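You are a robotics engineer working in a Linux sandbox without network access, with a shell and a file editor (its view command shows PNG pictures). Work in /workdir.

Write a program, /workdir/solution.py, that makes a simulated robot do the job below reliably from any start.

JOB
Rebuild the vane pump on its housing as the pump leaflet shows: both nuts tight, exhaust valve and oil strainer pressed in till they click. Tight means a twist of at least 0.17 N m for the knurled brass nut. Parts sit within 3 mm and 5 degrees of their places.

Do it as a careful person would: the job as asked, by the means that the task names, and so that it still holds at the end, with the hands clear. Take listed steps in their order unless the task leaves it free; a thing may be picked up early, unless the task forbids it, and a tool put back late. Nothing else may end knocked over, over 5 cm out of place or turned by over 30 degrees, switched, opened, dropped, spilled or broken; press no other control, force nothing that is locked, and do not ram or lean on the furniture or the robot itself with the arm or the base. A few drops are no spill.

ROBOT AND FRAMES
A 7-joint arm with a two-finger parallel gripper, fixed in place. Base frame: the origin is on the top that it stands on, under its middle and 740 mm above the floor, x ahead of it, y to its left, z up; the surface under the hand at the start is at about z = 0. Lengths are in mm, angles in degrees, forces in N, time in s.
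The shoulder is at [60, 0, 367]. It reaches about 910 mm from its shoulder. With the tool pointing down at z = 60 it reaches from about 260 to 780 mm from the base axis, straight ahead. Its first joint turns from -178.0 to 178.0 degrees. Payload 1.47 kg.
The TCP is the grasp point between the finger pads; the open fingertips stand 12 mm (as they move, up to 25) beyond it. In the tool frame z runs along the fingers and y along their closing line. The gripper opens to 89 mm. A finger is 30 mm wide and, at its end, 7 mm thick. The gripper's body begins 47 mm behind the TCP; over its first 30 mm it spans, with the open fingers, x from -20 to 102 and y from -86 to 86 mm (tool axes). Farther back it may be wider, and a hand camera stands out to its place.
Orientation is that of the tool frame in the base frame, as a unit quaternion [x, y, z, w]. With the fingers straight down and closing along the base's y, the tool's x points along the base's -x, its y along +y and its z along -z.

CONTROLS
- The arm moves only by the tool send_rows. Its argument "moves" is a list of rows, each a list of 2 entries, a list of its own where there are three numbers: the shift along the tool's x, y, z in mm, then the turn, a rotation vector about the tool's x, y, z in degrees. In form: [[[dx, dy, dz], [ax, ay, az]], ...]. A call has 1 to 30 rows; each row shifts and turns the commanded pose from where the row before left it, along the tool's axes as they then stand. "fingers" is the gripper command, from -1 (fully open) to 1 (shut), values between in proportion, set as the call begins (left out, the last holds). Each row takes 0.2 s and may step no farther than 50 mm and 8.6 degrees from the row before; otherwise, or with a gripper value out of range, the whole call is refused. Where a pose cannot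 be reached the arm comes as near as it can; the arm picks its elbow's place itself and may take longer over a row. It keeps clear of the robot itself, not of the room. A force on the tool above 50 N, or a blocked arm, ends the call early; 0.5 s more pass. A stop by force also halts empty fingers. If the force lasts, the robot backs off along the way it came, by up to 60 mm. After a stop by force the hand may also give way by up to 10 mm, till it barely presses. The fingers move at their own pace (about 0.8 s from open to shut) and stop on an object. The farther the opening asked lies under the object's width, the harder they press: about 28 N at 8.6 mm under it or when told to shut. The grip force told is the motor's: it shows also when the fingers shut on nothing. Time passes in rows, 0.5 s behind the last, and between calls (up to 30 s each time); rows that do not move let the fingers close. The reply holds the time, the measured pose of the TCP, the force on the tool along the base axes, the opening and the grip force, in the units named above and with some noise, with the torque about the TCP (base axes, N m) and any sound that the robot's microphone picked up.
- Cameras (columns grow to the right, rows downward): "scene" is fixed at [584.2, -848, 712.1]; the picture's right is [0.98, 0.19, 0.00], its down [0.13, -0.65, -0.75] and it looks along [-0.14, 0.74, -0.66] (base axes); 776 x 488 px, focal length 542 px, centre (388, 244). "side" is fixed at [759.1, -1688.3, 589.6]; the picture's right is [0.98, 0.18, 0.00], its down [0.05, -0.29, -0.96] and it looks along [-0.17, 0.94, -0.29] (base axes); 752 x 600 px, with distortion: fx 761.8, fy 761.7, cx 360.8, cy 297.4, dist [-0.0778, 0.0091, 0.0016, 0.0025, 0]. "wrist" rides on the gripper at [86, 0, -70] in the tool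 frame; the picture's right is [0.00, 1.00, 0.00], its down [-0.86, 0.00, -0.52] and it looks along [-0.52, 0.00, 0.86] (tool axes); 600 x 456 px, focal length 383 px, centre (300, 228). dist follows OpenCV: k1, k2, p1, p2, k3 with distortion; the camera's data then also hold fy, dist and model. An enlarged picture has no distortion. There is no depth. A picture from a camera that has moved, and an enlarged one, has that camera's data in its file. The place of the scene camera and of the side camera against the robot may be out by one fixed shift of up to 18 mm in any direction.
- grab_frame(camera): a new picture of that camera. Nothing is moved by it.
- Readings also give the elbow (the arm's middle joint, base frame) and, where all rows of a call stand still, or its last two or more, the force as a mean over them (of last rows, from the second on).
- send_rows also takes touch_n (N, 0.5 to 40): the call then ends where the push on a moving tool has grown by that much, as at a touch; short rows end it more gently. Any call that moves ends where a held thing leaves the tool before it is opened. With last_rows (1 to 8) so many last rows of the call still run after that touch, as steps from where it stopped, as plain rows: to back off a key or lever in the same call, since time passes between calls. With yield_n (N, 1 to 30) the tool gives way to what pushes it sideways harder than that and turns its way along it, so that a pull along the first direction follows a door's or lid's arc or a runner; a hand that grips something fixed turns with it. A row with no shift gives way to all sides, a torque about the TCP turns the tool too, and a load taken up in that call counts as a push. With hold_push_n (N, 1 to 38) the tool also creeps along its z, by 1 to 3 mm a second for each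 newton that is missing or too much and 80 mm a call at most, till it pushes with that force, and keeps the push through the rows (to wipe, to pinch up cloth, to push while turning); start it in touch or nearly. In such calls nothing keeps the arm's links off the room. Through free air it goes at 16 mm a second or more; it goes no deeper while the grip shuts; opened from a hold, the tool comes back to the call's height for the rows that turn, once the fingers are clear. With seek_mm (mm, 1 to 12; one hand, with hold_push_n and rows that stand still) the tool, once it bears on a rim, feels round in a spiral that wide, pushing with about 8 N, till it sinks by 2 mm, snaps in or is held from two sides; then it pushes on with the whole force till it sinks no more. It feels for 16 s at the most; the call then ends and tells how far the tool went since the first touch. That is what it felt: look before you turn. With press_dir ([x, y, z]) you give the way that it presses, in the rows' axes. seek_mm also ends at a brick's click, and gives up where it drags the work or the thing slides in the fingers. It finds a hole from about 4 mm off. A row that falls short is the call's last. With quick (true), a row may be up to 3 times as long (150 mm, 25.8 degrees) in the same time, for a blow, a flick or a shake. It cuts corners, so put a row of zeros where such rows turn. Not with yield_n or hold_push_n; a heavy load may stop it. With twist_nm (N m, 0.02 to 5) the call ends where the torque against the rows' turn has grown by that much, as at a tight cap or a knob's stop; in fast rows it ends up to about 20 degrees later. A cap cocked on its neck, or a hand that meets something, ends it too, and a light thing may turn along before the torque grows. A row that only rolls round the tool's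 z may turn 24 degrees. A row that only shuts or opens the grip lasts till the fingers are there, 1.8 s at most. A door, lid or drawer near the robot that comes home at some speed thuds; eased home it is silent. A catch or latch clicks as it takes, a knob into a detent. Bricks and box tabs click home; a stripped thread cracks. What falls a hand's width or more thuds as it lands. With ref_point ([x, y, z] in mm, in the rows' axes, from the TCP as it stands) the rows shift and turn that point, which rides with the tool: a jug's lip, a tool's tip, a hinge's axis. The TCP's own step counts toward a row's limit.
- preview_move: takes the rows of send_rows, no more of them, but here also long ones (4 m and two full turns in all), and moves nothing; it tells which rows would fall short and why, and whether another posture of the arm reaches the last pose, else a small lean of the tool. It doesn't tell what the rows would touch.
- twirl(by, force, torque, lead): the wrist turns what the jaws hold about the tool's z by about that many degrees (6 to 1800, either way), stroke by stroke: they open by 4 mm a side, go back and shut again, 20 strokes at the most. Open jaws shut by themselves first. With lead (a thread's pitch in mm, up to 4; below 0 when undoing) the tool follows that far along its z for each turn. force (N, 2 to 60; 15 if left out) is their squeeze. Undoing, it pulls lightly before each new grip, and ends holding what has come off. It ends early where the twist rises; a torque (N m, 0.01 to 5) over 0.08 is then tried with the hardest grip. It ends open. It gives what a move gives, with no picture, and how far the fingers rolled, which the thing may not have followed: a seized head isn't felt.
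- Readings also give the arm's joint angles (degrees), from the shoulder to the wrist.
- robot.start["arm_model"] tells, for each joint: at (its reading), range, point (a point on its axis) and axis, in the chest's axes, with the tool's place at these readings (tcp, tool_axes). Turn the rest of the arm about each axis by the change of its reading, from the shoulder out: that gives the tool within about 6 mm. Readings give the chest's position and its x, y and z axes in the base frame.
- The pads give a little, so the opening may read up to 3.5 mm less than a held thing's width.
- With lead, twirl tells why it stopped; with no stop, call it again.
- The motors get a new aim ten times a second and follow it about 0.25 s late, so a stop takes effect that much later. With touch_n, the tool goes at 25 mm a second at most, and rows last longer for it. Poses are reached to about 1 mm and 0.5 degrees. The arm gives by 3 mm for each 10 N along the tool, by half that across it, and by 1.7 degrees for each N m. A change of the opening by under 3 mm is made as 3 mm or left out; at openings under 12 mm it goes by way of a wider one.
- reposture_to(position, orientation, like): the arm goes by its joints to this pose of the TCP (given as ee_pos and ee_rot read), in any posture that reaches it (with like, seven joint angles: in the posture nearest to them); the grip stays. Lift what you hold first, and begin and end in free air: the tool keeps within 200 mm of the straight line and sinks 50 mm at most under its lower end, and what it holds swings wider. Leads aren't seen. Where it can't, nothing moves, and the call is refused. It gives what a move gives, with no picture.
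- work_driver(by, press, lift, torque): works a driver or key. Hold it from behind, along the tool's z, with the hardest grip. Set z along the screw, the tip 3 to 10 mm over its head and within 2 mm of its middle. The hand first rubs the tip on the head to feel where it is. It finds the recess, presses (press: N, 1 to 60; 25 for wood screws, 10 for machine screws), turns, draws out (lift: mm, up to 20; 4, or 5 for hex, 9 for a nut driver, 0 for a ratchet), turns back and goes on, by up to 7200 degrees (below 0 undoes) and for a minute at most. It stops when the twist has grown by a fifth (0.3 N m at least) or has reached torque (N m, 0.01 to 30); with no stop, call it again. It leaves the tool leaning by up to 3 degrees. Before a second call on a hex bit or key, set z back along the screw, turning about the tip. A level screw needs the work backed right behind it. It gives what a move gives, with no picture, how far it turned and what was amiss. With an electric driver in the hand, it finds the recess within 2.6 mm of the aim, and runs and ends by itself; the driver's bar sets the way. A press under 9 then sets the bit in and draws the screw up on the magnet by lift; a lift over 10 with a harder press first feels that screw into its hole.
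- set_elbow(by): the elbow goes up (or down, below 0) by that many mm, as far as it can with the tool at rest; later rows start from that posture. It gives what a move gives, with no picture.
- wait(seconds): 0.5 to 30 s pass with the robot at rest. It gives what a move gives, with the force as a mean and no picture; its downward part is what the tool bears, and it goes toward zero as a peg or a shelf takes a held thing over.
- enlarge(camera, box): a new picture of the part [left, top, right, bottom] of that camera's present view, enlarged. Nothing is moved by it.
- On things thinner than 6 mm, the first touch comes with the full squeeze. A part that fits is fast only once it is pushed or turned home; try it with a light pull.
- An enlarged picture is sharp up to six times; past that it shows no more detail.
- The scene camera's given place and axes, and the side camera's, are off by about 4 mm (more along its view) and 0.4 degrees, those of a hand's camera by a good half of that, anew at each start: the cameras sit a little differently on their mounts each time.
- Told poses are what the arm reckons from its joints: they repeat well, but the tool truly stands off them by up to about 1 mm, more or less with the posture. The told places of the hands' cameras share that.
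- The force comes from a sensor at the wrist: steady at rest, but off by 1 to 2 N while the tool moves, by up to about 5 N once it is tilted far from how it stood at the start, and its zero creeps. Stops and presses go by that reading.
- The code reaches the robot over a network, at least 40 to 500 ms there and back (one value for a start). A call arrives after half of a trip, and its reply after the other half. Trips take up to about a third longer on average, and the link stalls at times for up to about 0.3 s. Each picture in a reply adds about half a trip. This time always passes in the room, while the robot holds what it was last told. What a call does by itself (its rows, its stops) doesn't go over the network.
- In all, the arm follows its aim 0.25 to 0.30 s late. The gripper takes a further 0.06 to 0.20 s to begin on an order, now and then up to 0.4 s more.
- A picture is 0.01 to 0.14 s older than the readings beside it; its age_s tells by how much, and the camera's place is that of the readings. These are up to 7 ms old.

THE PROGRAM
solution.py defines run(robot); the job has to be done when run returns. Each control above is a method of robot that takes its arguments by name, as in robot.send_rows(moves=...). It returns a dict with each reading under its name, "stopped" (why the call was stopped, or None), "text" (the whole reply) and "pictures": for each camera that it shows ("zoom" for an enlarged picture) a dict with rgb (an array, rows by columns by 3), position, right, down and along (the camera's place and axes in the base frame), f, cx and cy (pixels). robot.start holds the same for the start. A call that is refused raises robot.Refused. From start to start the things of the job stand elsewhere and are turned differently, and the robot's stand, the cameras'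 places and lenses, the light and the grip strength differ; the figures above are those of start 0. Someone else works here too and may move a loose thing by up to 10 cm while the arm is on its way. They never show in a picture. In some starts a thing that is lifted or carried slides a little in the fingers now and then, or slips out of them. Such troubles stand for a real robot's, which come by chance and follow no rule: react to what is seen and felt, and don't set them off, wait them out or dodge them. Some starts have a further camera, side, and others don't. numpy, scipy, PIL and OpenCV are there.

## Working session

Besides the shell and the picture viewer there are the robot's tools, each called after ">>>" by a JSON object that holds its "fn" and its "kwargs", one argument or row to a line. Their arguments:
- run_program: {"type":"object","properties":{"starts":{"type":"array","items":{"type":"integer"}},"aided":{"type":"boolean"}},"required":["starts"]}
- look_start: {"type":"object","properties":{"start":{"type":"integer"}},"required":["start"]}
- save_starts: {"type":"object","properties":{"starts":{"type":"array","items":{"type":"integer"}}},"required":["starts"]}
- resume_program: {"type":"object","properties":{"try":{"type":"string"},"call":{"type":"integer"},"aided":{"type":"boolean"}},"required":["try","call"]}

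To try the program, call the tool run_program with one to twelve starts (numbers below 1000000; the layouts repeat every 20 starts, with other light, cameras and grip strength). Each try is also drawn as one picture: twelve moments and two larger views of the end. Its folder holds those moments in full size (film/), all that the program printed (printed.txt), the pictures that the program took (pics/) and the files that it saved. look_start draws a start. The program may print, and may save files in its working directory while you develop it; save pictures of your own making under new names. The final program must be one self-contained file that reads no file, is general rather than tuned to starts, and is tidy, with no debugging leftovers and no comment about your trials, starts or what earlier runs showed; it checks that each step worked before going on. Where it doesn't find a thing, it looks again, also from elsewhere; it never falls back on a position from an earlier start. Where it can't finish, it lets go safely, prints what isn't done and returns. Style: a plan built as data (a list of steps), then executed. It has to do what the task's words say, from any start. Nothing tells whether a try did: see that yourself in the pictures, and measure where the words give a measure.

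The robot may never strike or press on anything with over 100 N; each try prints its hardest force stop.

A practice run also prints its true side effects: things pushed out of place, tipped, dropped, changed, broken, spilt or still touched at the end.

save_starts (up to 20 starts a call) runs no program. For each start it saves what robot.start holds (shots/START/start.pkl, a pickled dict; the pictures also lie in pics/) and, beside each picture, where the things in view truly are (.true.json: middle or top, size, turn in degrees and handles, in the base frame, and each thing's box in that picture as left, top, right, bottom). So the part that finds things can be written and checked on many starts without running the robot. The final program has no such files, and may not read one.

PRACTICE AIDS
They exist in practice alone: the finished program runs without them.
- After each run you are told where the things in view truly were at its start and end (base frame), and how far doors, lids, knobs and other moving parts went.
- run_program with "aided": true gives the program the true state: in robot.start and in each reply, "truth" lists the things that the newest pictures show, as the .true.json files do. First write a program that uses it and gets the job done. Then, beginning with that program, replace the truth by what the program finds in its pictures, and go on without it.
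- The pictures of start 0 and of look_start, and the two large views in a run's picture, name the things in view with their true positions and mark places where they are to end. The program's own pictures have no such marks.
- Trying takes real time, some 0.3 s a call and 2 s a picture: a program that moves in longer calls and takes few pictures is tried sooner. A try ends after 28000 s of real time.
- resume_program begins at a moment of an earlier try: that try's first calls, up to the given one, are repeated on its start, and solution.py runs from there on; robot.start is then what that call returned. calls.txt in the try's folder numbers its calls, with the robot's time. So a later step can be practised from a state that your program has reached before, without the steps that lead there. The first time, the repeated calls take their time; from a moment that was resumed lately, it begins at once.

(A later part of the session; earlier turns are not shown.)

```bash
cd /workdir && cat src/a_geom.py src/b_shapes.py src/c_parts.py src/d_hand.py
```

```text
"""Rebuilds the vane pump on its housing.

Lengths are in mm, angles in degrees, forces in N. A pose is a 4 x 4 matrix.
"""
from collections import Counter
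from copy import copy
from dataclasses import dataclass
from functools import lru_cache
from itertools import chain, islice, product
from typing import Callable

import cv2
import numpy as np
from scipy import ndimage
from scipy.spatial.distance import cdist
from scipy.spatial.transform import Rotation

# ---------------------------------------------------------------- geometry

EX, EY, EZ = np.eye(3)


def unit(v):
    return v / (np.linalg.norm(v, axis=-1, keepdims=True) + 1e-12)


def wrap(angle, period=360.0):
    return (angle + period / 2) % period - period / 2


def turn(vector):
    """Rotation matrix of a rotation vector."""
    return cv2.Rodrigues(np.radians(np.asarray(vector, float)))[0]


def turn_vector(matrix):
    return Rotation.from_matrix(matrix[:3, :3]).as_rotvec(degrees=True)


def swing(a, b):
    """Rotation vector of the shortest turn from direction a to direction b."""
    axis = np.cross(a, b)
    if np.linalg.norm(axis) < 1e-9 and a @ b < 0:
        return 180 * unit(np.cross(a, EX if abs(a[0]) < 0.7 else EY))
    return unit(axis) * np.degrees(np.arctan2(np.linalg.norm(axis), a @ b))


def angle_between(a, b):
    return float(np.linalg.norm(swing(a, b)))


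def bearing(v):
    return float(np.degrees(np.arctan2(v[1], v[0])))


def pose(position=(0, 0, 0), rotation=None, yaw=0.0):
    out = np.eye(4)
    out[:3, :3] = turn(EZ * yaw) if rotation is None else rotation
    out[:3, 3] = position
    return out


def inverse(frame):
    return pose(-frame[:3, :3].T @ frame[:3, 3], frame[:3, :3].T)


def carry(frame, points):
    return np.asarray(points, float) @ frame[:3, :3].T + frame[:3, 3]


def shifted(frame, offset):
    return pose(frame[:3, 3] + offset, frame[:3, :3])


def nudged(frame, change):
    """The frame shifted by change[:3] and turned about its origin by change[3:]."""
    return pose(frame[:3, 3] + change[:3], turn(change[3:]) @ frame[:3, :3])


def change_between(a, b):
    """The change that nudges frame a to frame b."""
    return np.concatenate([b[:3, 3] - a[:3, 3], turn_vector(b[:3, :3] @ a[:3, :3].T)])


# ---------------------------------------------------------------- solids

CORNERS = np.array([(x, y, z) for x in (-1, 1) for y in (-1, 1) for z in (-1, 1)], float)


def arc(centre, radius, start=0.0, end=360.0):
    count = int(max(abs(end - start) / 11, np.radians(abs(end - start)) * radius / 2.1)) + 1
    angles = np.radians(np.linspace(start, end, count, endpoint=False))
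    return np.asarray(centre, float) + radius * np.stack([np.cos(angles), np.sin(angles)], 1)


def polar(radius, angle):
    return radius * np.array([np.cos(np.radians(angle)), np.sin(np.radians(angle))])


def line(a, b, step=1.45):
    return np.linspace(a, b, int(np.linalg.norm(np.subtract(b, a)) / step) + 1, endpoint=False)


def rectangle(half_x, half_y, centre=(0, 0), step=1.45):
    corners = np.array([(-1, -1), (1, -1), (1, 1), (-1, 1)]) * (half_x, half_y) + centre
    return np.vstack([line(a, b, step) for a, b in zip(corners, np.roll(corners, -1, 0))])


def grid(low, high, step):
    return np.stack(np.meshgrid(*(np.arange(a, b + step / 2, step) for a, b in zip(low, high))), -1)


def at_height(points, z):
    points = np.asarray(points, float)
    return np.concatenate([points, np.full_like(points[..., :1], z)], -1)


def loop_edges(loop, z):
    ahead = np.roll(loop, -1, 0)
    return at_height((loop + ahead) / 2, z), at_height(unit(ahead - loop), 0.0)


def join_edges(edges):
    if not edges:
        return np.zeros((0, 3)), np.zeros((0, 3))
    return np.vstack([e[0] for e in edges]), np.vstack([e[1] for e in edges])


class Prism:
    """An outline (first loop) with holes (other loops), drawn out along z; creases are its upright edges."""
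    GRID = 0.25

    def __init__(self, loops, low, high, creases=()):
        self.loops, self.low, self.high = loops, low, high
        self.corner = loops[0].min(0) - 1
        self.mask = None
        uprights = [line((*crease, low), (*crease, high)) for crease in creases]
        self.sharp_edges = join_edges([loop_edges(loop, high) for loop in loops]
                                      + [(points, np.tile(EZ, (len(points), 1))) for points in uprights])

    def edges(self, eye):
        return self.sharp_edges

    def inside(self, points):
        if self.mask is None:
            width, height = ((self.loops[0].max(0) + 1 - self.corner) / self.GRID).astype(int)
            mask = np.zeros((height, width), np.uint8)
            cv2.fillPoly(mask, [np.int32((p - self.corner) / self.GRID * 8) for p in self.loops], 1, shift=3)
            self.mask = cv2.erode(mask, np.ones((3, 3), np.uint8)).astype(bool)
        cell = np.rint((points[..., :2] - self.corner) / self.GRID).astype(int)
        rows, columns = self.mask.shape
        within = self.mask[cell[..., 1].clip(0, rows - 1), cell[..., 0].clip(0, columns - 1)]
        return within & (points[..., 2] > self.low + 0.05) & (points[..., 2] < self.high - 0.05)

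    def skin(self):
        """Points on the outer wall and the top."""
        heights = np.linspace(self.low, self.high, int((self.high - self.low) / 9) + 2)
        top = grid(self.loops[0].min(0), self.loops[0].max(0), 5.0).reshape(-1, 2)
        top = top[self.inside(at_height(top, (self.low + self.high) / 2))]
        return np.vstack([at_height(self.loops[0], z) for z in heights] + [at_height(top, self.high)])


class Block:
    """A box with chamfered edges, standing on z = 0; it is recognised by its outline."""

    def __init__(self, half_x, half_y, height, chamfer):
        self.half, self.centre = np.array([half_x, half_y, height / 2]), EZ * height / 2
        self.chamfer = chamfer
        self.corners = self.centre + np.vstack([CORNERS * (self.half - chamfer * (1 - axis)) for axis in np.eye(3)])

    def edges(self, eye):
        local = (self.corners - eye) @ turn(swing(EZ, unit(self.centre - eye)))
        hull = self.corners[cv2.convexHull(np.float32(local[:, :2] / local[:, 2:]), returnPoints=False)[:, 0]]
        sides = [(line(a, b, 0.9)[1:], unit(b - a)) for a, b in zip(hull, np.roll(hull, -1, 0))]
        return join_edges([(points, np.tile(way, (len(points), 1))) for points, way in sides])

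    def inside(self, points):
        return (abs(points - self.centre) < self.half - self.chamfer).all(-1)

    def skin(self):
        outline = rectangle(*self.half[:2], step=3.0)
        return np.vstack([at_height(outline, z) for z in np.linspace(0, 2 * self.half[2], 7)])


class Lathe:
    """A round solid with a profile of (radius, z) from the bottom up; rims are its sharp circles."""

    def __init__(self, profile, rims=(), centre=(0, 0), flanks=True):
        self.profile = np.array(profile, float)
        self.centre = np.array([*centre, 0.0])
        self.flanks = flanks
        self.rims = []
        for radius, z in rims:
            ring = arc((0, 0), radius)
            self.rims.append((at_height(ring + centre, z), at_height(unit(ring[:, ::-1] * (-1, 1)), 0.0)))

    def edges(self, eye):
        edges = list(self.rims)
        eye = eye - self.centre
        for (r0, z0), (r1, z1) in zip(self.profile, self.profile[1:]):
            if not self.flanks or z1 - z0 < 0.9:
                continue
            cosine = (r0 + (r1 - r0) / (z1 - z0) * (eye[2] - z0)) / (np.hypot(*eye[:2]) + 1e-9)
            if abs(cosine) > 0.97:
                continue
            count = min(int((z1 - z0) / 0.93) + 1, 16)
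            part = (np.arange(count)[:, None] + 0.5) / count
            for side in (-1, 1):
                way = polar(1, bearing(eye) + side * np.degrees(np.arccos(cosine)))
                a, b = np.array([*(r0 * way), z0]), np.array([*(r1 * way), z1])
                edges.append((self.centre + a + part * (b - a), np.tile(unit(b - a), (count, 1))))
        return join_edges(edges)

    def inside(self, points):
        local = points - self.centre
        radius = np.interp(local[..., 2], self.profile[:, 1], self.profile[:, 0], 0, 0)
        ends = (local[..., 2] > self.profile[0, 1] + 0.05) & (local[..., 2] < self.profile[-1, 1] - 0.05)
        return ends & (np.hypot(local[..., 0], local[..., 1]) < radius - 0.1)

    def skin(self):
        rings = np.vstack([line(a, b, 5.0) for a, b in zip(self.profile, self.profile[1:])] + [self.profile[-1]])
        return np.vstack([at_height(arc(self.centre[:2], r), z) for r, z in rings])


class Placed:
    """A solid in a pose of its own."""

    def __init__(self, solid, frame):
        self.solid, self.frame, self.back = solid, frame, inverse(frame)

    def edges(self, eye):
        points, tangents = self.solid.edges(carry(self.back, eye))
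        return carry(self.frame, points), tangents @ self.frame[:3, :3].T

    def inside(self, points):
        return self.solid.inside(carry(self.back, points))

    def skin(self):
        return carry(self.frame, self.solid.skin())


class Shape:
    """A rigid thing made of solids."""
    STEPS = np.concatenate([np.arange(0.4, 8, 0.6), np.arange(8, 40, 1.6), np.arange(40, 130, 4.0)])

    def __init__(self, *solids):
        self.solids = solids
        self.skin = np.vstack([solid.skin() for solid in solids])
        self.middle = (self.skin.min(0) + self.skin.max(0)) / 2
        self.radius = np.linalg.norm(self.skin - self.middle, axis=1).max()

    def edges(self, eye):
        return join_edges([solid.edges(eye) for solid in self.solids])

    def inside(self, points):
        return np.any([solid.inside(points) for solid in self.solids], 0)

    def hides(self, points, eye):
        """For each point, whether this shape lies between it and the eye."""
        rays = points[:, None] + unit(eye - points)[:, None] * self.STEPS[:, None]
        return self.inside(rays).any(1)


# ---------------------------------------------------------------- the pump and its parts
# The pump's frame stands on the bench under the shaft, with the studs on its -y side.
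# A part's frame is upright when the part is assembled.

BODY_CENTRE = np.array([0.0, 3.75])
BODY_RADIUS = 40.8
STUDS = [(-50.05, -14.0), (50.05, -14.0)]
VALVE_PORT, STRAINER_PORT = (-21.0, 24.0), (21.0, 24.0)
STUD_TOP, SHAFT_TOP, TRAY_TOP = 111.0, 89.0, 12.0
NUT_LEAD, NUT_TWIST = 1.0, 0.25


def eared_outline():
    ear, radius = np.array(STUDS[1]), 8.85
    low, high = (BODY_CENTRE + polar(BODY_RADIUS, a) for a in (-34.3, -5.2))
    first, last = (wrap(bearing(p - ear) + side * np.degrees(np.arccos(radius / np.linalg.norm(p - ear))))
                   for p, side in ((low, 1), (high, -1)))
    half = np.vstack([arc(BODY_CENTRE, BODY_RADIUS, -90, -34.3), line(low, ear + polar(radius, first)),
                      arc(ear, radius, first, last), line(ear + polar(radius, last), high),
                      arc(BODY_CENTRE, BODY_RADIUS, -5.2, 90)])
    return np.vstack([half, [BODY_CENTRE + (0, BODY_RADIUS)], half[:0:-1] * (-1, 1)])


def eared(height, *holes):
    return Prism([eared_outline(), *holes, *(arc(stud, 3.6) for stud in STUDS)], 0, height)


def two_flats(radius, flat):
    angle = np.degrees(np.arccos(flat / radius))
    half = np.vstack([line(polar(radius, -angle), polar(radius, angle), 0.9), arc((0, 0), radius, angle, 180 - angle)])
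    return np.vstack([half, -half])


def rotor_shape(height):
    angle = np.degrees(np.arcsin(2.88 / 27))
    half = np.vstack([line(polar(27, -angle), (8.55, -2.88)), line((8.55, -2.88), (8.55, 2.88)),
                      line((8.55, 2.88), polar(27, angle)), arc((0, 0), 27, angle, 180 - angle)])
    return Shape(Prism([np.vstack([half, -half]), two_flats(7.5, 5.45)], 0, height))


def stud_solid(centre):
    return Lathe([(2.92, 34), (2.92, 92), (2.92, STUD_TOP - 2), (2, STUD_TOP)], [(2, STUD_TOP)], centre)


BASE = Prism([rectangle(75, 57.5, (0, 2.3), 5.0)], 0, 8)
HOUSING = Shape(Prism([eared_outline(), arc((0, 0), 13.15)], 8, 34), BASE, *map(stud_solid, STUDS),
                Lathe([(5, 34), (5, 85), (3, SHAFT_TOP)], [(3, SHAFT_TOP)], flanks=False))
SHAFT = Shape(Prism([two_flats(7.05, 5.05)], 34, 85, CORNERS[::2, :2] * (5.05, 4.92)),
              Lathe([(5, 85), (3, SHAFT_TOP)], flanks=False))
TRAY = Shape(Prism([rectangle(130, 54, step=4.0)], 0, TRAY_TOP))
LEAFLET_WIDTH, LEAFLET_SLOPE, LEAFLET_FOOT = 428.0, np.array([0.0, 148.0, 268.0]), 194.0


class Grip:
    """A way to hold a part.

    point has to lie between the pads, from least to depth behind the fingertips. ways are the
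    closing directions, or None for any across the part's axis. gap is the room left at each
    side on the way in. Grips that are not for fitting serve only to bring a part into reach.
    """

    def __init__(self, point, width, least, depth, ways=None, gap=5.0, offsets=(0,), fitting=True):
        self.point, self.width, self.least, self.depth = np.array(point, float), width, least, depth
        self.ways, self.gap, self.offsets, self.fitting = ways, gap, offsets, fitting


class Kind:
    """A sort of part.

    rests are the directions of its frame that can point up when it lies still: first the
    assembled one; from each other one it is turned over to the one before. twins are the turns
    about its middle that leave it the same. tint bounds its colour against the bench, as
    log ratios of red and of blue to green. circles are the radii by which it is spotted.
    crown is what shows of it once it is fitted, where that is not its shape.
    """

    def __init__(self, name, shape, grips, tint, rests=(EZ,), twins=(), circles=(), centre=(0, 0), perch=0.0,
                 crown=None):
        self.name, self.shape, self.grips, self.tint = name, shape, grips, np.array(tint)
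        self.rests, self.circles, self.perch = [unit(np.array(r, float)) for r in rests], circles, perch
        self.round, self.flat = isinstance(shape.solids[0], Lathe), isinstance(shape.solids[0], Prism)
        self.crown, self.stemmed = crown or shape, bool(shape.skin[:, 2].min() < 0)
        self.face = np.array([*centre, shape.solids[0].skin()[:, 2].max()])
        about = pose((0, 0, shape.middle[2]))
        self.twins = [np.eye(4)] + [about @ pose(rotation=turn(180 * axis)) @ inverse(about) for axis in twins]

    def yaws(self, rest):
        """Turns about the vertical that cover all the ways it can look in a rest."""
        if self.round and abs(self.rests[rest][2]) > 0.99:
            return [0]
        return range(0, 180 if len(self.twins) == 4 else 360, 4 if self.flat else 12)

    def resting(self, rest, middle, floor, yaw=0.0):
        """The pose in which the part lies on a floor of that height."""
        return self.grounded(turn(EZ * yaw) @ turn(swing(self.rests[rest], EZ)), middle, floor)

    def grounded(self, rotation, middle, floor):
        position = np.array([*middle[:2], 0.0]) - rotation @ self.shape.middle
        position[2] = floor - (self.shape.skin @ rotation[2]).min()
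        return pose(position, rotation)

    def rest_of(self, frame):
        """The rest nearest to this pose, and the angle by which the pose is off it."""
        ups = [(frame @ twin)[2, :3] for twin in self.twins]
        if self.round:
            ups = [np.array([np.hypot(*up[:2]), 0, up[2]]) for up in ups]
        errors = [min(angle_between(rest, up) for up in ups) for rest in self.rests]
        return int(np.argmin(errors)), min(errors)


def leaning(angle):
    return turn(EY * angle) @ EZ


def level_ways(angles):
    return [np.array([*polar(1, a), 0.0]) for a in angles]


STEEL = [(-0.03, 0.42), (-0.1, 0.45)]
ANYWHERE = (0, 4, -4, 8, -8, 11, -11)
BETWEEN_EARS = level_ways([90, 80, 100, 70, 110, 60, 120, 52, 128])


def rotor_kind(name, height):
    grip = Grip((0, 0, height - 4), 54, 3, 8, level_ways(range(90, 270, 10)))
    return Kind(name, rotor_shape(height), [grip], STEEL, (EZ, EY), (EX, EY, EZ), circles=[27])


def ring_kind(name, height):
    grips = [Grip((*BODY_CENTRE, height - 4), 2 * BODY_RADIUS, 3, 9, BETWEEN_EARS)]
    grips += [Grip((*(BODY_CENTRE + polar(34.4, a)), height - 4), 13, 3, 14, level_ways([a]), fitting=False)
              for a in (20, 40, 60, 90, 120, 140, 160, 240, 270, 300)]
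    return Kind(name, Shape(eared(height, arc(BODY_CENTRE, 31.7))), grips, STEEL, twins=[EY],
                circles=[BODY_RADIUS], centre=BODY_CENTRE)


def vane_kind(name, height, tint):
    grips = [Grip((0, 0, height - 3.5), 5, 2, 3.5, [EY], 4, ANYWHERE),
             Grip((0, 0, height / 2), 5, 1, 4, [EY], 4, ANYWHERE, fitting=False),
             Grip((0, 0, height / 2), height, 1, 4, [EZ], 3, ANYWHERE, fitting=False)]
    grips += [Grip((0, y, z), 20, 1.5, 4, [EX], 3, ANYWHERE + (12.5, -12.5), fitting=False)
              for y in (-2, 2) for z in (4, height / 2, height - 4)]
    return Kind(name, Shape(Block(10, 2.5, height, 0.6)), grips, tint, (EZ, EY, EX), (EX, EY, EZ),
                crown=Shape(Prism([rectangle(9.7, 2.2, step=0.9)], height - 0.2, height)))


SEAL = Kind("shaft seal", Shape(Lathe([(12.45, 0), (12.45, 5.7)], [(12.45, 0), (12.45, 5.7), (7.55, 5.7)])),
            [Grip((0, 0, 4.5), 24.9, 1.5, 2.6)], [(0.42, 1.6), (-1.4, -0.08)], twins=[EX],
            circles=[12.45, 7.55], perch=20)
TALL_ROTOR, SHORT_ROTOR = rotor_kind("tall rotor", 25.8), rotor_kind("short rotor", 15.8)
TALL_RING, SHORT_RING = ring_kind("tall ring", 26), ring_kind("short ring", 16)
BROWN_VANE = vane_kind("brown vane", 25.3, [(0.45, 1.3), (-1.2, -0.05)])
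GREEN_VANE = vane_kind("green vane", 15.3, [(-1.2, -0.1), (-0.9, 0.03)])
PLATE = Kind("middle plate", Shape(eared(6, arc((0, 0), 7.9), arc((0, 31), 3.5))),
             [Grip((*BODY_CENTRE, 4), 2 * BODY_RADIUS, 1.8, 4.5, BETWEEN_EARS, offsets=ANYWHERE + (12.5, -12.5))],
             STEEL, twins=[EY], circles=[BODY_RADIUS], centre=BODY_CENTRE, perch=12)
COVER = Kind("end cover", Shape(eared(8, arc(VALVE_PORT, 3.55), arc(STRAINER_PORT, 4.55)),
                                Lathe([(12.5, 8), (12.5, 20), (10.5, 22)], flanks=False)),
             [Grip((0, 0, 17), 25, 3, 7.5, level_ways(range(90, 270, 15)), offsets=(0, 6, -6))],
             STEEL, circles=[BODY_RADIUS], centre=BODY_CENTRE)
WASHER = Kind("washer", Shape(Lathe([(9.03, 0), (9.03, 2)], [(9.03, 2), (3.32, 2)], flanks=False)),
              [Grip((0, 0, 1.5), 18, 0.7, 2.7)], STEEL, twins=[EX], circles=[9.03, 3.32], perch=20)
NUT = Kind("knurled nut", Shape(Lathe([(7, 0), (7, 4.99), (12.5, 5), (12.5, 15)], [(12.5, 15), (3.32, 15)])),
           [Grip((0, 0, 11), 25, 2.5, 5, offsets=ANYWHERE)], [(0.15, 0.75), (-2.5, -0.15)], (EZ, EX, -EZ),
           circles=[12.5, 3.32])
VALVE = Kind("exhaust valve",
             Shape(Lathe([(2.1, -7), (3.12, -5.8), (3.12, -0.01), (9.8, 0), (9.8, 2), (6, 5), (6, 15.4),
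                          (5.55, 16.45), (4.5, 16.9)], [(2.1, -7), (9.8, 0), (9.8, 2), (6, 5), (5.55, 16.45)])),
             [Grip((0, 0, 12), 12, 2.5, 6, gap=6, offsets=(0, 4, -4, 7, -7, 10.5, -10.5)),
              Grip((0, 0, 1), 19.6, 2, 6, None, 4, ANYWHERE, fitting=False)],
             [(0.8, 3.0), (-0.4, 0.5)], (EZ, leaning(42.3), leaning(106), -EZ))
STRAINER = Kind("oil strainer",
                Shape(Lathe([(3.12, -7), (4.1, -5.8), (4.1, -0.01), (9, 0), (9, 3), (8.5, 3.01), (8.5, 23),
                             (9, 23.01), (9, 24.3), (8.3, 25)], [(3.12, -7), (9, 0), (9, 3), (9, 23), (8.5, 24.9)])),
                [Grip((0, 0, 18), 18, 3, 9, offsets=ANYWHERE), Grip((0, 0, 20.5), 18, 3, 9, offsets=ANYWHERE),
                 Grip((0, 0, 12), 18, 3, 9, offsets=ANYWHERE, fitting=False)],
                [(0.1, 0.5), (-0.5, 0.35)], (EZ, EX, -EZ))


def lookalikes(kind):
    groups = (TALL_ROTOR, SHORT_ROTOR), (TALL_RING, SHORT_RING, PLATE, COVER), (BROWN_VANE, SEAL)
    return next((group for group in groups if kind in group), (kind,))


# ---------------------------------------------------------------- the robot's body

FULL_OPENING = 88.9
FINGER_HALF_WIDTH = 15.0
CAMERA = pose((85.5, 0, -70.6), np.array([[0, -0.8557, -0.5175], [1, 0, 0], [0, -0.5175, 0.8557]]))


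def tip_length(opening):
    """How far the fingertips stand beyond the TCP; the fingers swing on 55 mm links."""
    return float(np.sqrt(55 ** 2 - (opening / 2 - 9) ** 2) - 30)


class Hand:
    """The gripper at one opening, as boxes in the tool frame."""

    def __init__(self, opening):
        tip, pad = tip_length(opening), opening / 2
        finger = [(-15, 15, pad, pad + 7, tip - 20, tip), (-15.5, 15.5, pad, pad + 14, tip - 42, tip - 17),
                  (-20, 20, pad, pad + 27, tip - 62, tip - 36), (-18, 18, pad, pad + 43, -90, tip - 50)]
        body = [(-24, 24, -54, 54, -77, -47), (-38, 38, -54, 54, -150, -64), (-57, -30, -18, 18, -118, -76),
                (68, 104, -18, 18, -92, -52), (30, 80, -8, 8, -122, -75)]
        boxes = np.array(finger + [(a, b, -d, -c, e, f) for a, b, c, d, e, f in finger] + body)
        self.centres, self.halves = (boxes[:, 1::2] + boxes[:, ::2]) / 2, (boxes[:, 1::2] - boxes[:, ::2]) / 2
        self.corners = (self.centres[:, None] + self.halves[:, None] * CORNERS).reshape(-1, 3)

    def distance(self, points):
        """Distance of each point from the hand, below zero inside."""
        beyond = abs(points[:, None] - self.centres) - self.halves
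        return (np.linalg.norm(beyond.clip(0), axis=2) + beyond.max(2).clip(None, 0)).min(1)

    def hides(self, points, eye):
        """For each point, whether a finger lies between it and the eye, or nearly."""
        centres, halves = self.centres[:8], self.halves[:8] + 0.7
        way = (eye - points)[:, None] + 1e-9
        a, b = (centres - halves - points[:, None]) / way, (centres + halves - points[:, None]) / way
        return (np.minimum(a, b).max(2).clip(0) < np.maximum(a, b).min(2).clip(None, 1)).any(1)


hand_at = lru_cache(64)(Hand)


class Kinematics:
    """The arm's model, as the robot gives it."""

    def __init__(self, start):
        model = start["arm_model"]
        chest = pose(start["chest position"], np.transpose(start["chest axes"]))
        self.zero, self.limits = np.array(model["at"]), np.array(model["range"])
        self.points, self.axes = carry(chest, model["point"]), unit(np.array(model["axis"]) @ chest[:3, :3].T)
        self.tool = chest @ pose(model["tcp"], np.transpose(model["tool_axes"]))
        self.shoulder = self.points[0]

    def forward(self, joints):
        """The tool's pose, a point on each joint's axis, and the axes."""
        frame, points, axes = np.eye(4), [], []
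        for point, axis, angle in zip(self.points, self.axes, joints - self.zero):
            points.append(carry(frame, point))
            axes.append(frame[:3, :3] @ axis)
            rotation = turn(axis * angle)
            frame = frame @ pose(point - rotation @ point, rotation)
        return frame @ self.tool, np.array(points), np.array(axes)

    def solve(self, target, joints, mobility=np.ones(7), rounds=8):
        """Joint angles near the given ones that reach the target, or None."""
        for _ in range(rounds):
            tool, points, axes = self.forward(joints)
            twist = cv2.Rodrigues(target[:3, :3] @ tool[:3, :3].T)[0][:, 0]
            error = np.concatenate([target[:3, 3] - tool[:3, 3], 300 * twist])
            if np.linalg.norm(error) < 2:
                return joints
            jacobian = np.hstack([np.cross(axes, tool[:3, 3] - points), 300 * axes]).T * mobility
            step = np.degrees(mobility * (jacobian.T @ np.linalg.solve(jacobian @ jacobian.T + 100 * np.eye(6), error)))
            joints = joints + step / max(1.0, abs(step).max() / 20)
        return None

    def azimuth(self, frame):
        return bearing(frame[:3, 3] - self.shoulder)

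    def wrist(self, frame):
        """Where the wrist's centre stands from the shoulder when the arm is in its natural posture."""
        back = frame[:3, 3] - 247 * frame[:3, 2] - self.shoulder
        outward = unit(back * (1, 1, 0))
        return back - 76 * unit(outward - frame[:3, 2] * (outward @ frame[:3, 2]))

    def within_reach(self, frame):
        wrist = self.wrist(frame)
        return np.linalg.norm(wrist) < 640 and np.hypot(*wrist[:2]) > 160

    def natural(self, frame):
        """Joint angles for a pose with the elbow up, or None."""
        wrist = self.wrist(frame)
        span = min(np.linalg.norm(wrist), 640)
        lift = np.degrees(np.arccos((298 ** 2 + span ** 2 - 351 ** 2) / (2 * 298 * span)))
        fold = 203 - np.degrees(np.arccos((298 ** 2 + 351 ** 2 - span ** 2) / (2 * 298 * 351)))
        pitch = angle_between(EZ, wrist) - lift - 10
        seed = np.array([bearing(wrist), pitch, 0, fold, 0, 0, 0])
        tool, _, axes = self.forward(seed)
        seed[5] = swing(tool[:3, 2], frame[:3, 2]) @ axes[5]
        seed[6] = wrap(bearing(wrist) - split(frame)[1])
        joints = self.solve(frame, seed, np.array([1, 1, 0.6, 1, 1, 1, 1]), 25)
        if joints is not None:
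            joints[6] = wrap(joints[6])
        return joints

    def allows(self, joints, margin):
        return joints is not None and (np.minimum(joints - self.limits[:, 0], self.limits[:, 1] - joints) > margin).all()

    def link_points(self, joints):
        """Points along the middle of the elbow, the forearm and the wrist."""
        tool, points, axes = self.forward(joints)
        return np.vstack([points[2:4], points[5] - np.outer((0, 50, 100, 150, 210, 270), axes[4]),
                          tool[:3, 3] - np.outer((175, 215, 250), tool[:3, 2])])


def split(frame):
    """A tool pose's lean from straight down (a rotation vector) and the heading of its x axis."""
    lean = swing(-EZ, frame[:3, 2])
    return lean, bearing(turn(-lean) @ frame[:3, 0])


def tool_pose(position, heading, lean=(0, 0, 0)):
    return pose(position, turn(lean) @ turn(EZ * heading) @ np.diag([1.0, -1, -1]))


def stand_points(shoulder):
    """Points on the robot's mounting plate, its pedestal, its column and the mast behind it."""
    plate = Prism([rectangle(138, 173, (-2, 47), 6.0)], 70, 100).skin()
    column = Lathe([(66, 100), (66, 300), (85, 320), (85, 430)], centre=shoulder[:2]).skin()[::23]
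    mast = Lathe([(32, 100), (32, 800)], centre=(-95, 159)).skin()[::41]
    return np.vstack([plate[plate[:, 0] > 0], column, mast, Lathe([(112, 0), (112, 70)]).skin()[::7]])


class Fence:
    """The rectangle of the bench top. Walls and shelves may stand beyond it, so the arm stays over it."""

    def __init__(self, points):
        centre, size, yaw = cv2.minAreaRect(np.float32(points[:, :2]))
        self.back, self.low, self.high = inverse(pose((*centre, 0), yaw=yaw)), np.array(size) / -2, np.array(size) / 2

    def room(self, points):
        local = carry(self.back, points)[..., :2]
        return np.minimum(local - self.low, self.high - local).min(-1)

    def including(self, points, margin):
        wider, local = copy(self), carry(self.back, points)[:, :2]
        wider.low, wider.high = np.minimum(self.low, local.min(0) - margin), np.maximum(self.high, local.max(0) + margin)
        return wider


class Obstacles:
    """The things to keep clear of, as points; each group has its own safety margin."""
    LINK_RADIUS, WALL_MARGIN = 54.0, 30.0
    FAR = 25.0

    def __init__(self, groups, fence):
        self.points, self.fence = np.vstack([points for points, _ in groups]), fence
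        self.margins = np.concatenate([np.full(len(points), float(margin)) for points, margin in groups])
        self.tall = self.points[:, 2] > 60

    def admitting(self, links, corners):
        """The same, with the fence moved out to where the arm and the hand already are."""
        wider = copy(self)
        wider.fence = self.fence.including(links, self.LINK_RADIUS + self.WALL_MARGIN + 5).including(corners, self.FAR)
        return wider

    def near(self, frame, low, high):
        local = carry(inverse(frame), self.points)
        close = ((local > low - self.FAR - 12) & (local < high + self.FAR + 12)).all(1)
        return local[close], self.margins[close]

    def hand_room(self, hand, frame):
        points, margins = self.near(frame, hand.corners.min(0), hand.corners.max(0))
        inside = self.fence.room(carry(frame, hand.corners)).min(initial=self.FAR)
        return (hand.distance(points) - margins).min(initial=inside)

    def part_room(self, shape, frame):
        low, high = shape.skin.min(0), shape.skin.max(0)
        points, margins = self.near(frame, low, high)
        return (np.linalg.norm(points - points.clip(low, high), axis=1) - margins).min(initial=self.FAR)

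    def link_room(self, links):
        gaps = cdist(links, self.points[self.tall]) - self.margins[self.tall]
        return min(gaps.min(), links[:, 2].min() - 10, self.fence.room(links).min() - self.WALL_MARGIN) - self.LINK_RADIUS
```

```bash
cd /workdir && cat src/e_vision.py src/f_arm.py
```

```text
# ---------------------------------------------------------------- pictures

def log_colour(rgb):
    """Logarithms of red / green, blue / green and green."""
    red, green, blue = np.moveaxis(np.log(rgb.astype(np.float32) + 6), -1, 0)
    return np.dstack([red - green, blue - green, green])


class Camera:
    """What is learnt of a camera: the error of its told pose, and the bench's colour in it."""

    def __init__(self, picture):
        self.error = np.zeros(6)
        colours = log_colour(cv2.blur(picture["rgb"], (5, 5)))[::4, ::4].reshape(-1, 3)
        greenish = (colours[:, :2] < -0.1).all(1) & (colours[:, 0] < np.percentile(colours[:, 0], 8) + 0.08)
        self.bench = np.median(colours[greenish] if greenish.any() else colours, 0)[:2]


class View:
    """One picture. screens are the (solid, pose) pairs known to stand in its way."""

    def __init__(self, picture, camera):
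        axes = np.column_stack([picture[key] for key in ("right", "down", "along")])
        self.told = pose(picture["position"], Rotation.from_matrix(axes).as_matrix())
        self.camera, self.screens = camera, []
        self.focal, self.centre = picture["f"], np.array([picture["cx"], picture["cy"]]) - 0.5
        self.rgb = np.ascontiguousarray(picture["rgb"])
        self.size = np.array(self.rgb.shape[1::-1])
        self.tone = cv2.GaussianBlur(np.sqrt(self.rgb.astype(np.float32) + 8), (0, 0), 0.8)
        self.grain = float(np.median(np.linalg.norm(self.tone[::3, 2:] - self.tone[::3, :-2], axis=2)))
        self.colour = log_colour(cv2.GaussianBlur(self.rgb, (0, 0), 1.0))
        self.colour[..., :2] -= camera.bench
        self.fields = {}

    @property
    def frame(self):
        return self.told @ nudged(np.eye(4), self.camera.error)

    @property
    def tool(self):
        """The tool's pose, for a picture from the hand's camera."""
        return self.told @ inverse(CAMERA)

    @property
    def eye(self):
        return self.frame[:3, 3]

    def project(self, points):
        local = carry(inverse(self.frame), points)
        return local[..., :2] / local[..., 2:].clip(1e-3) * self.focal + self.centre

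    def ground(self, pixels, height=0.0):
        """Where the rays of these pixels meet a level plane."""
        flat = (np.asarray(pixels, float) - self.centre) / self.focal
        rays = at_height(flat, 1.0) @ self.frame[:3, :3].T
        return self.eye + rays * (height - self.eye[2]) / rays[..., 2:].clip(None, -1e-3)

    def scale(self, point):
        """Pixels to the millimetre at a point."""
        return self.focal / max(carry(inverse(self.frame), point)[2], 1.0)

    def holds(self, pixels, border=3):
        return ((pixels >= border) & (pixels <= self.size - 1 - border)).all(-1)

    def shows(self, points, border=3):
        seen = self.holds(self.project(points), border)
        for solid, frame in self.screens:
            back = inverse(frame)
            seen[seen] = ~solid.hides(carry(back, points[seen]), carry(back, self.eye))
        return seen

    def sample(self, image, points):
        cell = np.rint(self.project(points).clip(0, self.size - 1)).astype(int)
        return image[cell[..., 1], cell[..., 0]]

    def tinted(self, tint):
        tint = np.asarray(tint)
        return ((self.colour[..., :2] > tint[:, 0]) & (self.colour[..., :2] < tint[:, 1])).all(2)

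    def field(self, shrink):
        """Edge directions as double-angle vectors of length up to 1, in a picture shrunk that many times."""
        if shrink not in self.fields:
            tone = cv2.resize(self.tone, None, fx=1 / shrink, fy=1 / shrink, interpolation=cv2.INTER_AREA)
            gx, gy = cv2.Sobel(tone, -1, 1, 0) / 4, cv2.Sobel(tone, -1, 0, 1) / 4
            xx, yy, xy = (gx * gx).sum(2), (gy * gy).sum(2), (gx * gy).sum(2)
            field = np.dstack([xx - yy, 2 * xy]) / (xx + yy + max(0.7, 4 * self.grain) ** 2)[..., None]
            self.fields[shrink] = cv2.GaussianBlur(field, (0, 0), 0.7)
        return self.fields[shrink]

    def outline(self, shape, frame, exact=True):
        """The shape's edges that can be seen: their points, pixels and normals in the picture."""
        eye = carry(inverse(frame), self.eye)
        local, tangents = shape.edges(eye)
        points = carry(frame, local)
        if exact:
            seen = self.shows(points)
            seen[seen] = ~shape.hides(local[seen], eye)
            points, tangents = points[seen], tangents[seen]
        pixels = self.project(points)
        along = unit(self.project(points + 0.1 * tangents @ frame[:3, :3].T) - pixels)
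        return points, pixels, along[:, ::-1] * (1, -1)

    def edge_offsets(self, pixels, normals, reach):
        """Distance along each normal to the likeliest edge within reach, and that edge's weight."""
        steps = np.arange(-int(reach) - 2, int(reach) + 3.0)
        across = pixels[:, None] + steps[:, None] * normals[:, None]
        profile = 0
        for side in (-2, -1, 0, 1, 2):
            at = np.float32(across + side * (normals[:, ::-1] * (-1, 1))[:, None])
            profile = profile + cv2.remap(self.tone, at, None, cv2.INTER_LINEAR, borderMode=cv2.BORDER_REPLICATE) / 5
        slope = np.linalg.norm(profile[:, 2:] - profile[:, :-2], axis=2)
        before, here, after, steps = slope[:, :-2], slope[:, 1:-1], slope[:, 2:], steps[2:-2]
        peaks = here * ((here >= before) & (here >= after) & (here > max(0.25, 2.0 * self.grain)))
        best = np.arange(len(pixels)), (np.sqrt(peaks) * np.exp(-(steps / reach) ** 2)).argmax(1)
        fine = 0.5 * (before[best] - after[best]) / (before[best] - 2 * here[best] + after[best] - 1e-6)
        return steps[best[1]] + fine.clip(-0.5, 0.5), np.minimum(peaks[best] / 1.2, 1.0)


# ---------------------------------------------------------------- fitting shapes to pictures

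def edge_equations(view, shape, frame, reach):
    """Linear equations, in pixels, for a change of the shape's pose (6) and of the camera's error (6)."""
    points, pixels, normals = view.outline(shape, frame)
    if len(points) == 0:
        return np.zeros((0, 12)), np.zeros(0), np.zeros(0)
    offsets, weights = view.edge_offsets(pixels, normals, reach)
    local = carry(inverse(view.frame), points)
    pull = np.column_stack([normals, -(normals * local[:, :2]).sum(1) / local[:, 2]]) * view.focal / local[:, 2:]
    push = pull @ view.frame[:3, :3].T
    return np.hstack([push, np.radians(np.cross(points - frame[:3, 3], push)),
                      -pull, -np.radians(np.cross(local, pull))]), offsets, weights


def fit(views, shape, frame, slack, reach=2.0, camera_slack=None):
    """Moves a shape's pose till its edges lie on those of the pictures.

    slack says how far the pose may be out: six sizes (shift, turn) in base axes, or a matrix
    with such a change in each column. With camera_slack, the camera's error is fitted too.
    """
    slack = np.diag(slack) if np.ndim(slack) == 1 else slack
    basis = np.zeros((12, 12))
    basis[:6, :6] = slack
    if camera_slack is not None:
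        basis[6:, 6:] = np.diag(camera_slack)
    total = np.zeros(12)
    span = np.clip(reach * views[0].scale(frame[:3, 3]), 3, 45)
    for pixels in np.append(np.geomspace(span, 2.5, 3 + int(np.log2(span))), 2.5):
        parts = [edge_equations(view, shape, frame, pixels) for view in views]
        rows, offsets, weights = (np.concatenate(column) for column in zip(*parts))
        rows, step = rows @ basis, np.zeros(12)
        for width in np.geomspace(pixels / 2, max(0.6, pixels / 8), 5):
            trust = weights / (1 + ((offsets - rows @ step) / width) ** 2) / (1 + width) ** 2
            step = np.linalg.solve(rows.T * trust @ rows + np.eye(12), rows.T * trust @ offsets - total)
        total += step
        frame = nudged(frame, (basis @ step)[:6])
        views[0].camera.error += (basis @ step)[6:]
    return frame


def agreement(view, shape, frame, fewest=20):
    """The share of a shape's visible edges that the picture has in the same place."""
    points, pixels, normals = view.outline(shape, frame)
    if len(points) == 0:
        return 0.0
    near = max(1.0, 0.25 * view.scale(frame[:3, 3]))
    offsets, weights = view.edge_offsets(pixels, normals, 2 * near + 1)
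    return float(((abs(offsets) < near) * np.minimum(3 * weights, 1)).sum() / max(len(points), fewest))


def best_matches(view, shape, frames, span, count=3):
    """Slides each pose level by up to span; gives the best matches that are turned differently."""
    middle = carry(frames[0], shape.middle)
    scale = view.scale(middle)
    shrink = max(1, int(round(scale * (0.9 if shape.radius > 25 else 0.55))))
    field = view.field(shrink)
    steps = np.arange(-int(span * scale / shrink) - 1, int(span * scale / shrink) + 2)
    shifts = np.stack(np.meshgrid(steps, steps), -1).reshape(-1, 2)
    flat = isinstance(shape.solids[0], Prism)
    found = []
    for frame in frames:
        _, pixels, normals = view.outline(shape, frame, exact=not flat)
        if len(pixels) < 12:
            continue
        thin = len(pixels) // 110 + 1
        pixels, (nx, ny) = pixels[::thin], normals[::thin].T
        cells = np.rint((pixels + 0.5) / shrink - 0.5).astype(int) + shifts[:, None]
        cells = cells.clip(0, np.array(field.shape[1::-1]) - 1)
        scores = (field[cells[..., 1], cells[..., 0]] * np.stack([nx * nx - ny * ny, 2 * nx * ny], 1)).sum(2).mean(1)
        middle = carry(frame, shape.middle)
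        moved = view.ground(view.project(middle) + shrink * shifts[scores.argmax()], middle[2])
        found.append((scores.max(), shifted(frame, moved - middle)))
    best = []
    for _, frame in sorted(found, key=lambda match: -match[0]):
        if len(best) < count and all(np.linalg.norm(change_between(other, frame)[3:]) > 30 for other in best):
            best.append(frame)
    return best


def circle_centres(view, radii, height, count=6):
    """The likeliest centres of level, concentric circles with these radii."""
    cell = 1.0 if max(radii) > 20 else 0.6
    corners = view.ground(np.array([(0, 0), (1, 0), (0, 1), (1, 1)]) * view.size, height)[:, :2]
    middle = view.ground(view.size / 2, height)[:2]
    low, high = np.maximum(corners.min(0), middle - 300), np.minimum(corners.max(0), middle + 300)
    plane = at_height(grid(low, high, cell), height)
    pixels = np.float32(view.project(plane))
    blur = max(0.1, 0.4 * cell * view.scale(np.append(middle, height)))
    tone = cv2.remap(cv2.GaussianBlur(view.tone, (0, 0), blur), pixels, None, cv2.INTER_LINEAR)
    gx, gy = cv2.Sobel(tone, -1, 1, 0) / 4, cv2.Sobel(tone, -1, 0, 1) / 4
    xx, yy, xy = (gx * gx).sum(2), (gy * gy).sum(2), (gx * gy).sum(2)
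    weight = np.float32(cv2.erode(np.uint8(view.holds(pixels)), np.ones((3, 3))) / (xx + yy + 0.6))
    steps = np.arange(-int(max(radii) / cell) - 3, int(max(radii) / cell) + 4)
    offset = steps + 1j * steps[:, None]
    kernel = sum(np.exp(-0.5 * (abs(offset) - r / cell) ** 2) / np.sqrt(r) for r in radii)
    kernel = kernel / kernel.sum() * np.exp(2j * np.angle(offset))
    response = (cv2.filter2D((xx - yy) * weight, -1, kernel.real, borderType=cv2.BORDER_CONSTANT)
                + cv2.filter2D(2 * xy * weight, -1, kernel.imag, borderType=cv2.BORDER_CONSTANT))
    peaks = (response == ndimage.maximum_filter(response, int(max(radii) / cell))) & (response > 0.2)
    return plane[peaks][np.argsort(-response[peaks])[:count]]


def blob_centres(view, tint, radius, count=6):
    """The centres of patches of a colour, of about the size of a part with that radius."""
    scale = view.scale(view.ground(view.size / 2))
    mask = cv2.morphologyEx(np.uint8(view.tinted(tint)), cv2.MORPH_OPEN, np.ones((int(scale) * 2 + 1,) * 2))
    _, _, stats, centres = cv2.connectedComponentsWithStats(mask)
    found = []
    for stat, centre in zip(stats[1:], centres[1:]):
        point = view.ground(centre, radius / 2)
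        area = stat[cv2.CC_STAT_AREA] / (radius * view.scale(point)) ** 2
        if 0.15 < area < 6:
            found.append((abs(np.log(area / 1.7)), point))
    return [point for _, point in sorted(found, key=lambda blob: blob[0])[:count]]


def colour_share(view, shape, tint, frame):
    """How much of a shape's upper side, if it lay in this pose, has a colour in the picture."""
    points = carry(frame, shape.middle + 0.86 * (shape.skin[::3] - shape.middle))
    points = points[view.shows(points) & (points[:, 2] >= np.percentile(points[:, 2], 70) - 3)]
    colours = view.sample(view.colour, points)[:, :2]
    return ((colours > tint[:, 0]) & (colours < tint[:, 1])).all(1).sum() / max(len(points), 1)


def match_region(view, mask, inside, outside, around, span):
    """The level pose near a point that best puts the inside points on a mask and the others off it."""
    mask = cv2.GaussianBlur(np.float32(mask), (0, 0), 1.5)
    points = np.vstack([inside, outside])
    signs = np.concatenate([np.full(len(inside), 1 / len(inside)), np.full(len(outside), -1 / len(outside))])
    best = (-1.0, np.array([*around[:2], 0.0]), 0.0)
    for reach, step, yaws in ((span, 12, np.arange(0, 360, 6)), (15, 3, np.arange(-6, 6.1, 1))):
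        places = best[1] + at_height(grid((-reach, -reach), (reach, reach), step).reshape(-1, 2), 0.0)
        for yaw in best[2] + yaws:
            scores = view.sample(mask, places[:, None] + points @ turn(EZ * yaw).T) @ signs
            if scores.max() > best[0]:
                best = (scores.max(), places[scores.argmax()], yaw)
    return pose(best[1], yaw=best[2]), best[0]


WOOD = [(0.27, 0.62), (-0.5, -0.04)]
PAPER = [(0.1, 0.33), (0.03, 0.36)]
BENCH = [(-0.12, 0.075), (-0.13, 0.09)]


def find_tray(view, around, span):
    inside = np.vstack([rectangle(122, 46, step=30), rectangle(90, 15, step=40)])
    return match_region(view, view.tinted(WOOD), at_height(inside, 12), at_height(rectangle(140, 66, step=30), 6),
                        around, span)


def find_base(view, around, span):
    """The housing's wooden base, but for half a turn."""
    outside = np.vstack([at_height(rectangle(86, 69, step=30), 4), at_height(rectangle(22, 22, step=12), 34)])
    return match_region(view, view.tinted(WOOD), at_height(rectangle(68, 50, step=18), 8), outside, around, span)


def leaflet_outline(margin, step):
    slope = np.linalg.norm(LEAFLET_SLOPE)
    flat = rectangle(LEAFLET_WIDTH / 2 + margin, slope / 2 + margin, (0, slope / 2), step)
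    return flat[:, :1] * EX + flat[:, 1:] * unit(LEAFLET_SLOPE)


def find_leaflet(view, around, span):
    bright = view.colour[..., 2] > np.median(view.colour[view.tinted(BENCH), 2]) + 0.25
    return match_region(view, view.tinted(PAPER) & bright, leaflet_outline(-9, 35), leaflet_outline(12, 35),
                        around, span)


# ---------------------------------------------------------------- moving the arm

class Trouble(Exception):
    """Something did not go as meant; the step may be tried again."""


class NoWay(Trouble):
    """There is no clear way to a pose; nothing has moved."""


COMPLIANCE = np.array([0.15, 0.15, 0.3])


class Arm:
    """Sends the arm to poses.

    aim is the commanded pose, from which each row counts. bias is what has to be added to the
    tool's readings for them to agree with the told places of the hand's camera.
    """

    def __init__(self, robot):
        self.robot, self.reading = robot, robot.start
        self.kinematics = Kinematics(robot.start)
        self.bias, self.pictures = np.zeros(6), 0
        self.aim, self.doubt = self.tool, 1.0
        self.heard = ""

    @property
    def tool(self):
        return nudged(pose(self.reading["ee_pos"], Rotation.from_quat(self.reading["ee_rot"]).as_matrix()), self.bias)

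    @property
    def joints(self):
        return np.array(self.reading["joint angles"], float)

    @property
    def opening(self):
        return float(self.reading["opening"])

    @property
    def force(self):
        return np.array(self.reading.get("mean force", self.reading["wrist_force"]), float)

    def agree_with(self, tool):
        """Learns the bias from the tool's pose as a picture tells it."""
        self.pictures += 1
        change = change_between(self.tool, tool) / min(self.pictures, 4)
        self.bias, self.aim = self.bias + change, nudged(self.aim, change)

    def take_in(self, reply, aim=None):
        """Notes a reply. Without a known aim, the measured pose has to stand for it."""
        self.reading = reply
        self.heard += reply["text"]
        if aim is None:
            self.aim, self.doubt = self.tool, 1 + self.force @ self.force / 4
        else:
            self.aim = aim
        return reply

    def rows(self, frames):
        steps = [inverse(a) @ b for a, b in zip([self.aim, *frames], frames)]
        return [[step[:3, 3].round(4).tolist(), turn_vector(step).round(4).tolist()] for step in steps]

    def follow(self, frames, **options):
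        """Goes through these poses, one row each; tells whether it got to the end."""
        for first in range(0, len(frames), 30):
            batch = frames[first:first + 30]
            reply = self.robot.send_rows(moves=self.rows(batch), **options)
            arrived = not reply["stopped"] and "out of reach" not in reply["text"]
            self.take_in(reply, batch[-1] if arrived and "hold_push_n" not in options else None)
            if not arrived:
                return False
        return True

    def straight(self, goal, speed, start=None):
        """Poses on the straight way to a goal, for a speed in mm/s."""
        start = self.aim if start is None else start
        change = change_between(start, goal)
        count = int(max(np.linalg.norm(change[:3]) / (0.2 * speed), np.linalg.norm(change[3:]) / 8)) + 1
        return [nudged(start, change * (i + 1) / count) for i in range(count)]

    def glide(self, frames):
        """A move through free air, ending at rest."""
        if not self.follow(frames + [frames[-1]] * 2):
            raise Trouble(f"the arm stopped short ({self.reading['stopped'] or 'out of reach'})")
        trust = self.doubt / (1 + self.doubt)
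        self.aim, self.doubt = nudged(self.aim, trust * change_between(self.aim, self.tool)), trust + 0.02

    def move(self, goal, speed=80.0):
        self.glide(self.straight(goal, speed))

    def corrected(self, goal):
        """What to aim at for a goal straight below, given how the tool now stands off its aim."""
        return shifted(goal, 0.7 * (self.aim - self.tool)[:3, 3])

    def feel(self, goal, speed, touch):
        """Moves toward a goal till the push grows by touch; tells whether it met something."""
        return not self.follow(self.straight(goal, speed), touch_n=touch)

    def push(self, force, rows, **options):
        """Bears straight down with a force."""
        self.follow([self.aim] * rows, hold_push_n=force, press_dir=(-self.aim[2, :3]).tolist(), **options)

    def seek(self, width, force):
        """Feels round in a spiral, pushing down, and follows the held part as far as it sinks."""
        self.push(force, 3, seek_mm=width)

    def ease(self):
        """Takes the strain out of the arm where it still bears on something."""
        if np.linalg.norm(self.force) > 4:
            give = self.aim[:3, :3] @ (self.force @ self.aim[:3, :3] * COMPLIANCE)
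            self.follow([shifted(self.aim, give)] * 3)
            self.take_in(self.reading)

    def rest(self, rows=3):
        self.follow([self.aim] * rows)

    def open_to(self, width):
        rows = 3 + int(abs(width - self.opening) / 18) + 3 * (min(width, self.opening) < 12)
        self.follow([self.aim] * rows, fingers=float(np.clip(1 - 2 * width / FULL_OPENING, -1, 1)))

    def coordinates(self, frame, roll):
        """Azimuth, distance and height round the shoulder, lean, and the heading that suits this wrist roll."""
        lean, heading = split(frame)
        azimuth = self.kinematics.azimuth(frame)
        distance = np.linalg.norm((frame[:3, 3] - self.kinematics.shoulder)[:2])
        return np.array([azimuth, distance, frame[2, 3], *(turn(-EZ * azimuth) @ lean),
                         azimuth - roll + wrap(heading - azimuth + roll)])

    def frame_at(self, coordinates):
        azimuth, distance, height, *lean, heading = coordinates
        position = (*(self.kinematics.shoulder[:2] + polar(distance, azimuth)), height)
        return tool_pose(position, heading, turn(EZ * azimuth) @ lean)

    def routes(self, goal, roll):
        """Ways to a goal that swing round the shoulder, from the lowest to the highest."""
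        ends = self.coordinates(self.aim, self.joints[6]), self.coordinates(goal, roll)
        lowest = max(ends[0][2], ends[1][2])
        for height in [None, lowest] + [z for z in (130, 190, 260, 340, 420) if z > lowest + 20]:
            for drawn_in in (False, True) if height else (False,):
                vias = [end.copy() for end in ends] if height else []
                for via in vias:
                    via[2] = height
                    if drawn_in:
                        via[1], via[3:6] = np.clip(via[1], 300, 520), via[3:6] / 3
                stops, frames = [ends[0], *vias, ends[1]], []
                for a, b in zip(stops, stops[1:]):
                    change = abs(b - a)
                    length = np.linalg.norm([np.radians(change[0]) * max(a[1], b[1]), *change[1:3]])
                    lean = np.radians(max(np.linalg.norm(a[3:6]), np.linalg.norm(b[3:6])))
                    angle = change[6] + np.linalg.norm(change[3:6]) + lean * change[0]
                    count = int(np.ceil(max(length / 30, angle / 8.3) - 1e-6))
                    frames += [self.frame_at(a + (b - a) * (i + 1) / count) for i in range(count)]
                yield frames or [goal]

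    def room(self, frame, obstacles, load):
        """The least distance of the hand and its load from the bench and all on it."""
        hand = hand_at(self.opening)
        gaps = [obstacles.hand_room(hand, frame), carry(frame, hand.corners)[:, 2].min()]
        if load:
            shape, hold = load
            gaps += [obstacles.part_room(shape, frame @ hold), carry(frame @ hold, shape.skin)[:, 2].min()]
        return min(gaps)

    def is_clear(self, frames, obstacles, load):
        """Whether hand, load and arm keep their distance; they may come closer where the way begins and ends."""
        ends = [(end[:3, 3], self.room(end, obstacles, load) - 1) for end in (self.aim, frames[-1])]
        for frame in frames:
            needed = min(16, *(gap + 0.15 * max(0, np.linalg.norm(frame[:3, 3] - end) - 50) for end, gap in ends))
            if self.room(frame, obstacles, load) < needed:
                return False
        joints = self.joints
        least = min(0.0, obstacles.link_room(self.kinematics.link_points(joints)) - 1)
        for frame in frames:
            joints = self.kinematics.solve(frame, joints)
            if not self.kinematics.allows(joints, -2) or obstacles.link_room(self.kinematics.link_points(joints)) < least:
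                return False
        return True

    def can_follow(self, frames):
        sparse = frames[::-1][::(len(frames) - 1) // 30 + 1][::-1]
        return "would fall short" not in self.robot.preview_move(moves=self.rows(sparse))["text"]

    def travel(self, goal, obstacles, load=None, onward=()):
        """Goes to a goal by a clear way, provided the poses onward can be reached from there.

        load is the (shape, pose in the tool frame) of a held part.
        """
        joints = self.kinematics.natural(goal)
        if joints is not None and obstacles.link_room(self.kinematics.link_points(joints)) > -5:
            obstacles = obstacles.admitting(self.kinematics.link_points(self.joints), carry(self.aim, hand_at(self.opening).corners))
            tail = [frame for a, b in zip([goal, *onward], onward) for frame in self.straight(b, 150, a)]
            clear = (frames for frames in self.routes(goal, joints[6]) if self.is_clear(frames, obstacles, load))
            for frames in islice(clear, 3):
                if self.can_follow(frames + tail):
                    self.glide(frames)
                    return self.straighten(joints, obstacles, load)
        note('noway', goal[:3, 3], split(goal), joints, self.joints)
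        raise NoWay("there is no clear way for the arm")

    def straighten(self, joints, obstacles, load):
        """Takes up these joint angles where the elbow has wandered far from them and there is room."""
        goal = self.aim
        frames = [self.kinematics.forward(between)[0] for between in np.linspace(self.joints, joints, 9)]
        needed = min(15, self.room(goal, obstacles, load) - 3)
        if abs(joints - self.joints).max() > 25 and all(self.room(frame, obstacles, load) > max(needed, 8) for frame in frames):
            note('straighten', self.joints, max(np.linalg.norm(f[:3, 3] - goal[:3, 3]) for f in frames))
            told = nudged(goal, -self.bias)
            try:
                self.take_in(self.robot.reposture_to(position=told[:3, 3].tolist(), like=joints.tolist(),
                                                     orientation=Rotation.from_matrix(told[:3, :3]).as_quat().tolist()))
            except self.robot.Refused:
                return
            note('   ->', self.joints, self.tool[:3, 3] - goal[:3, 3])
```

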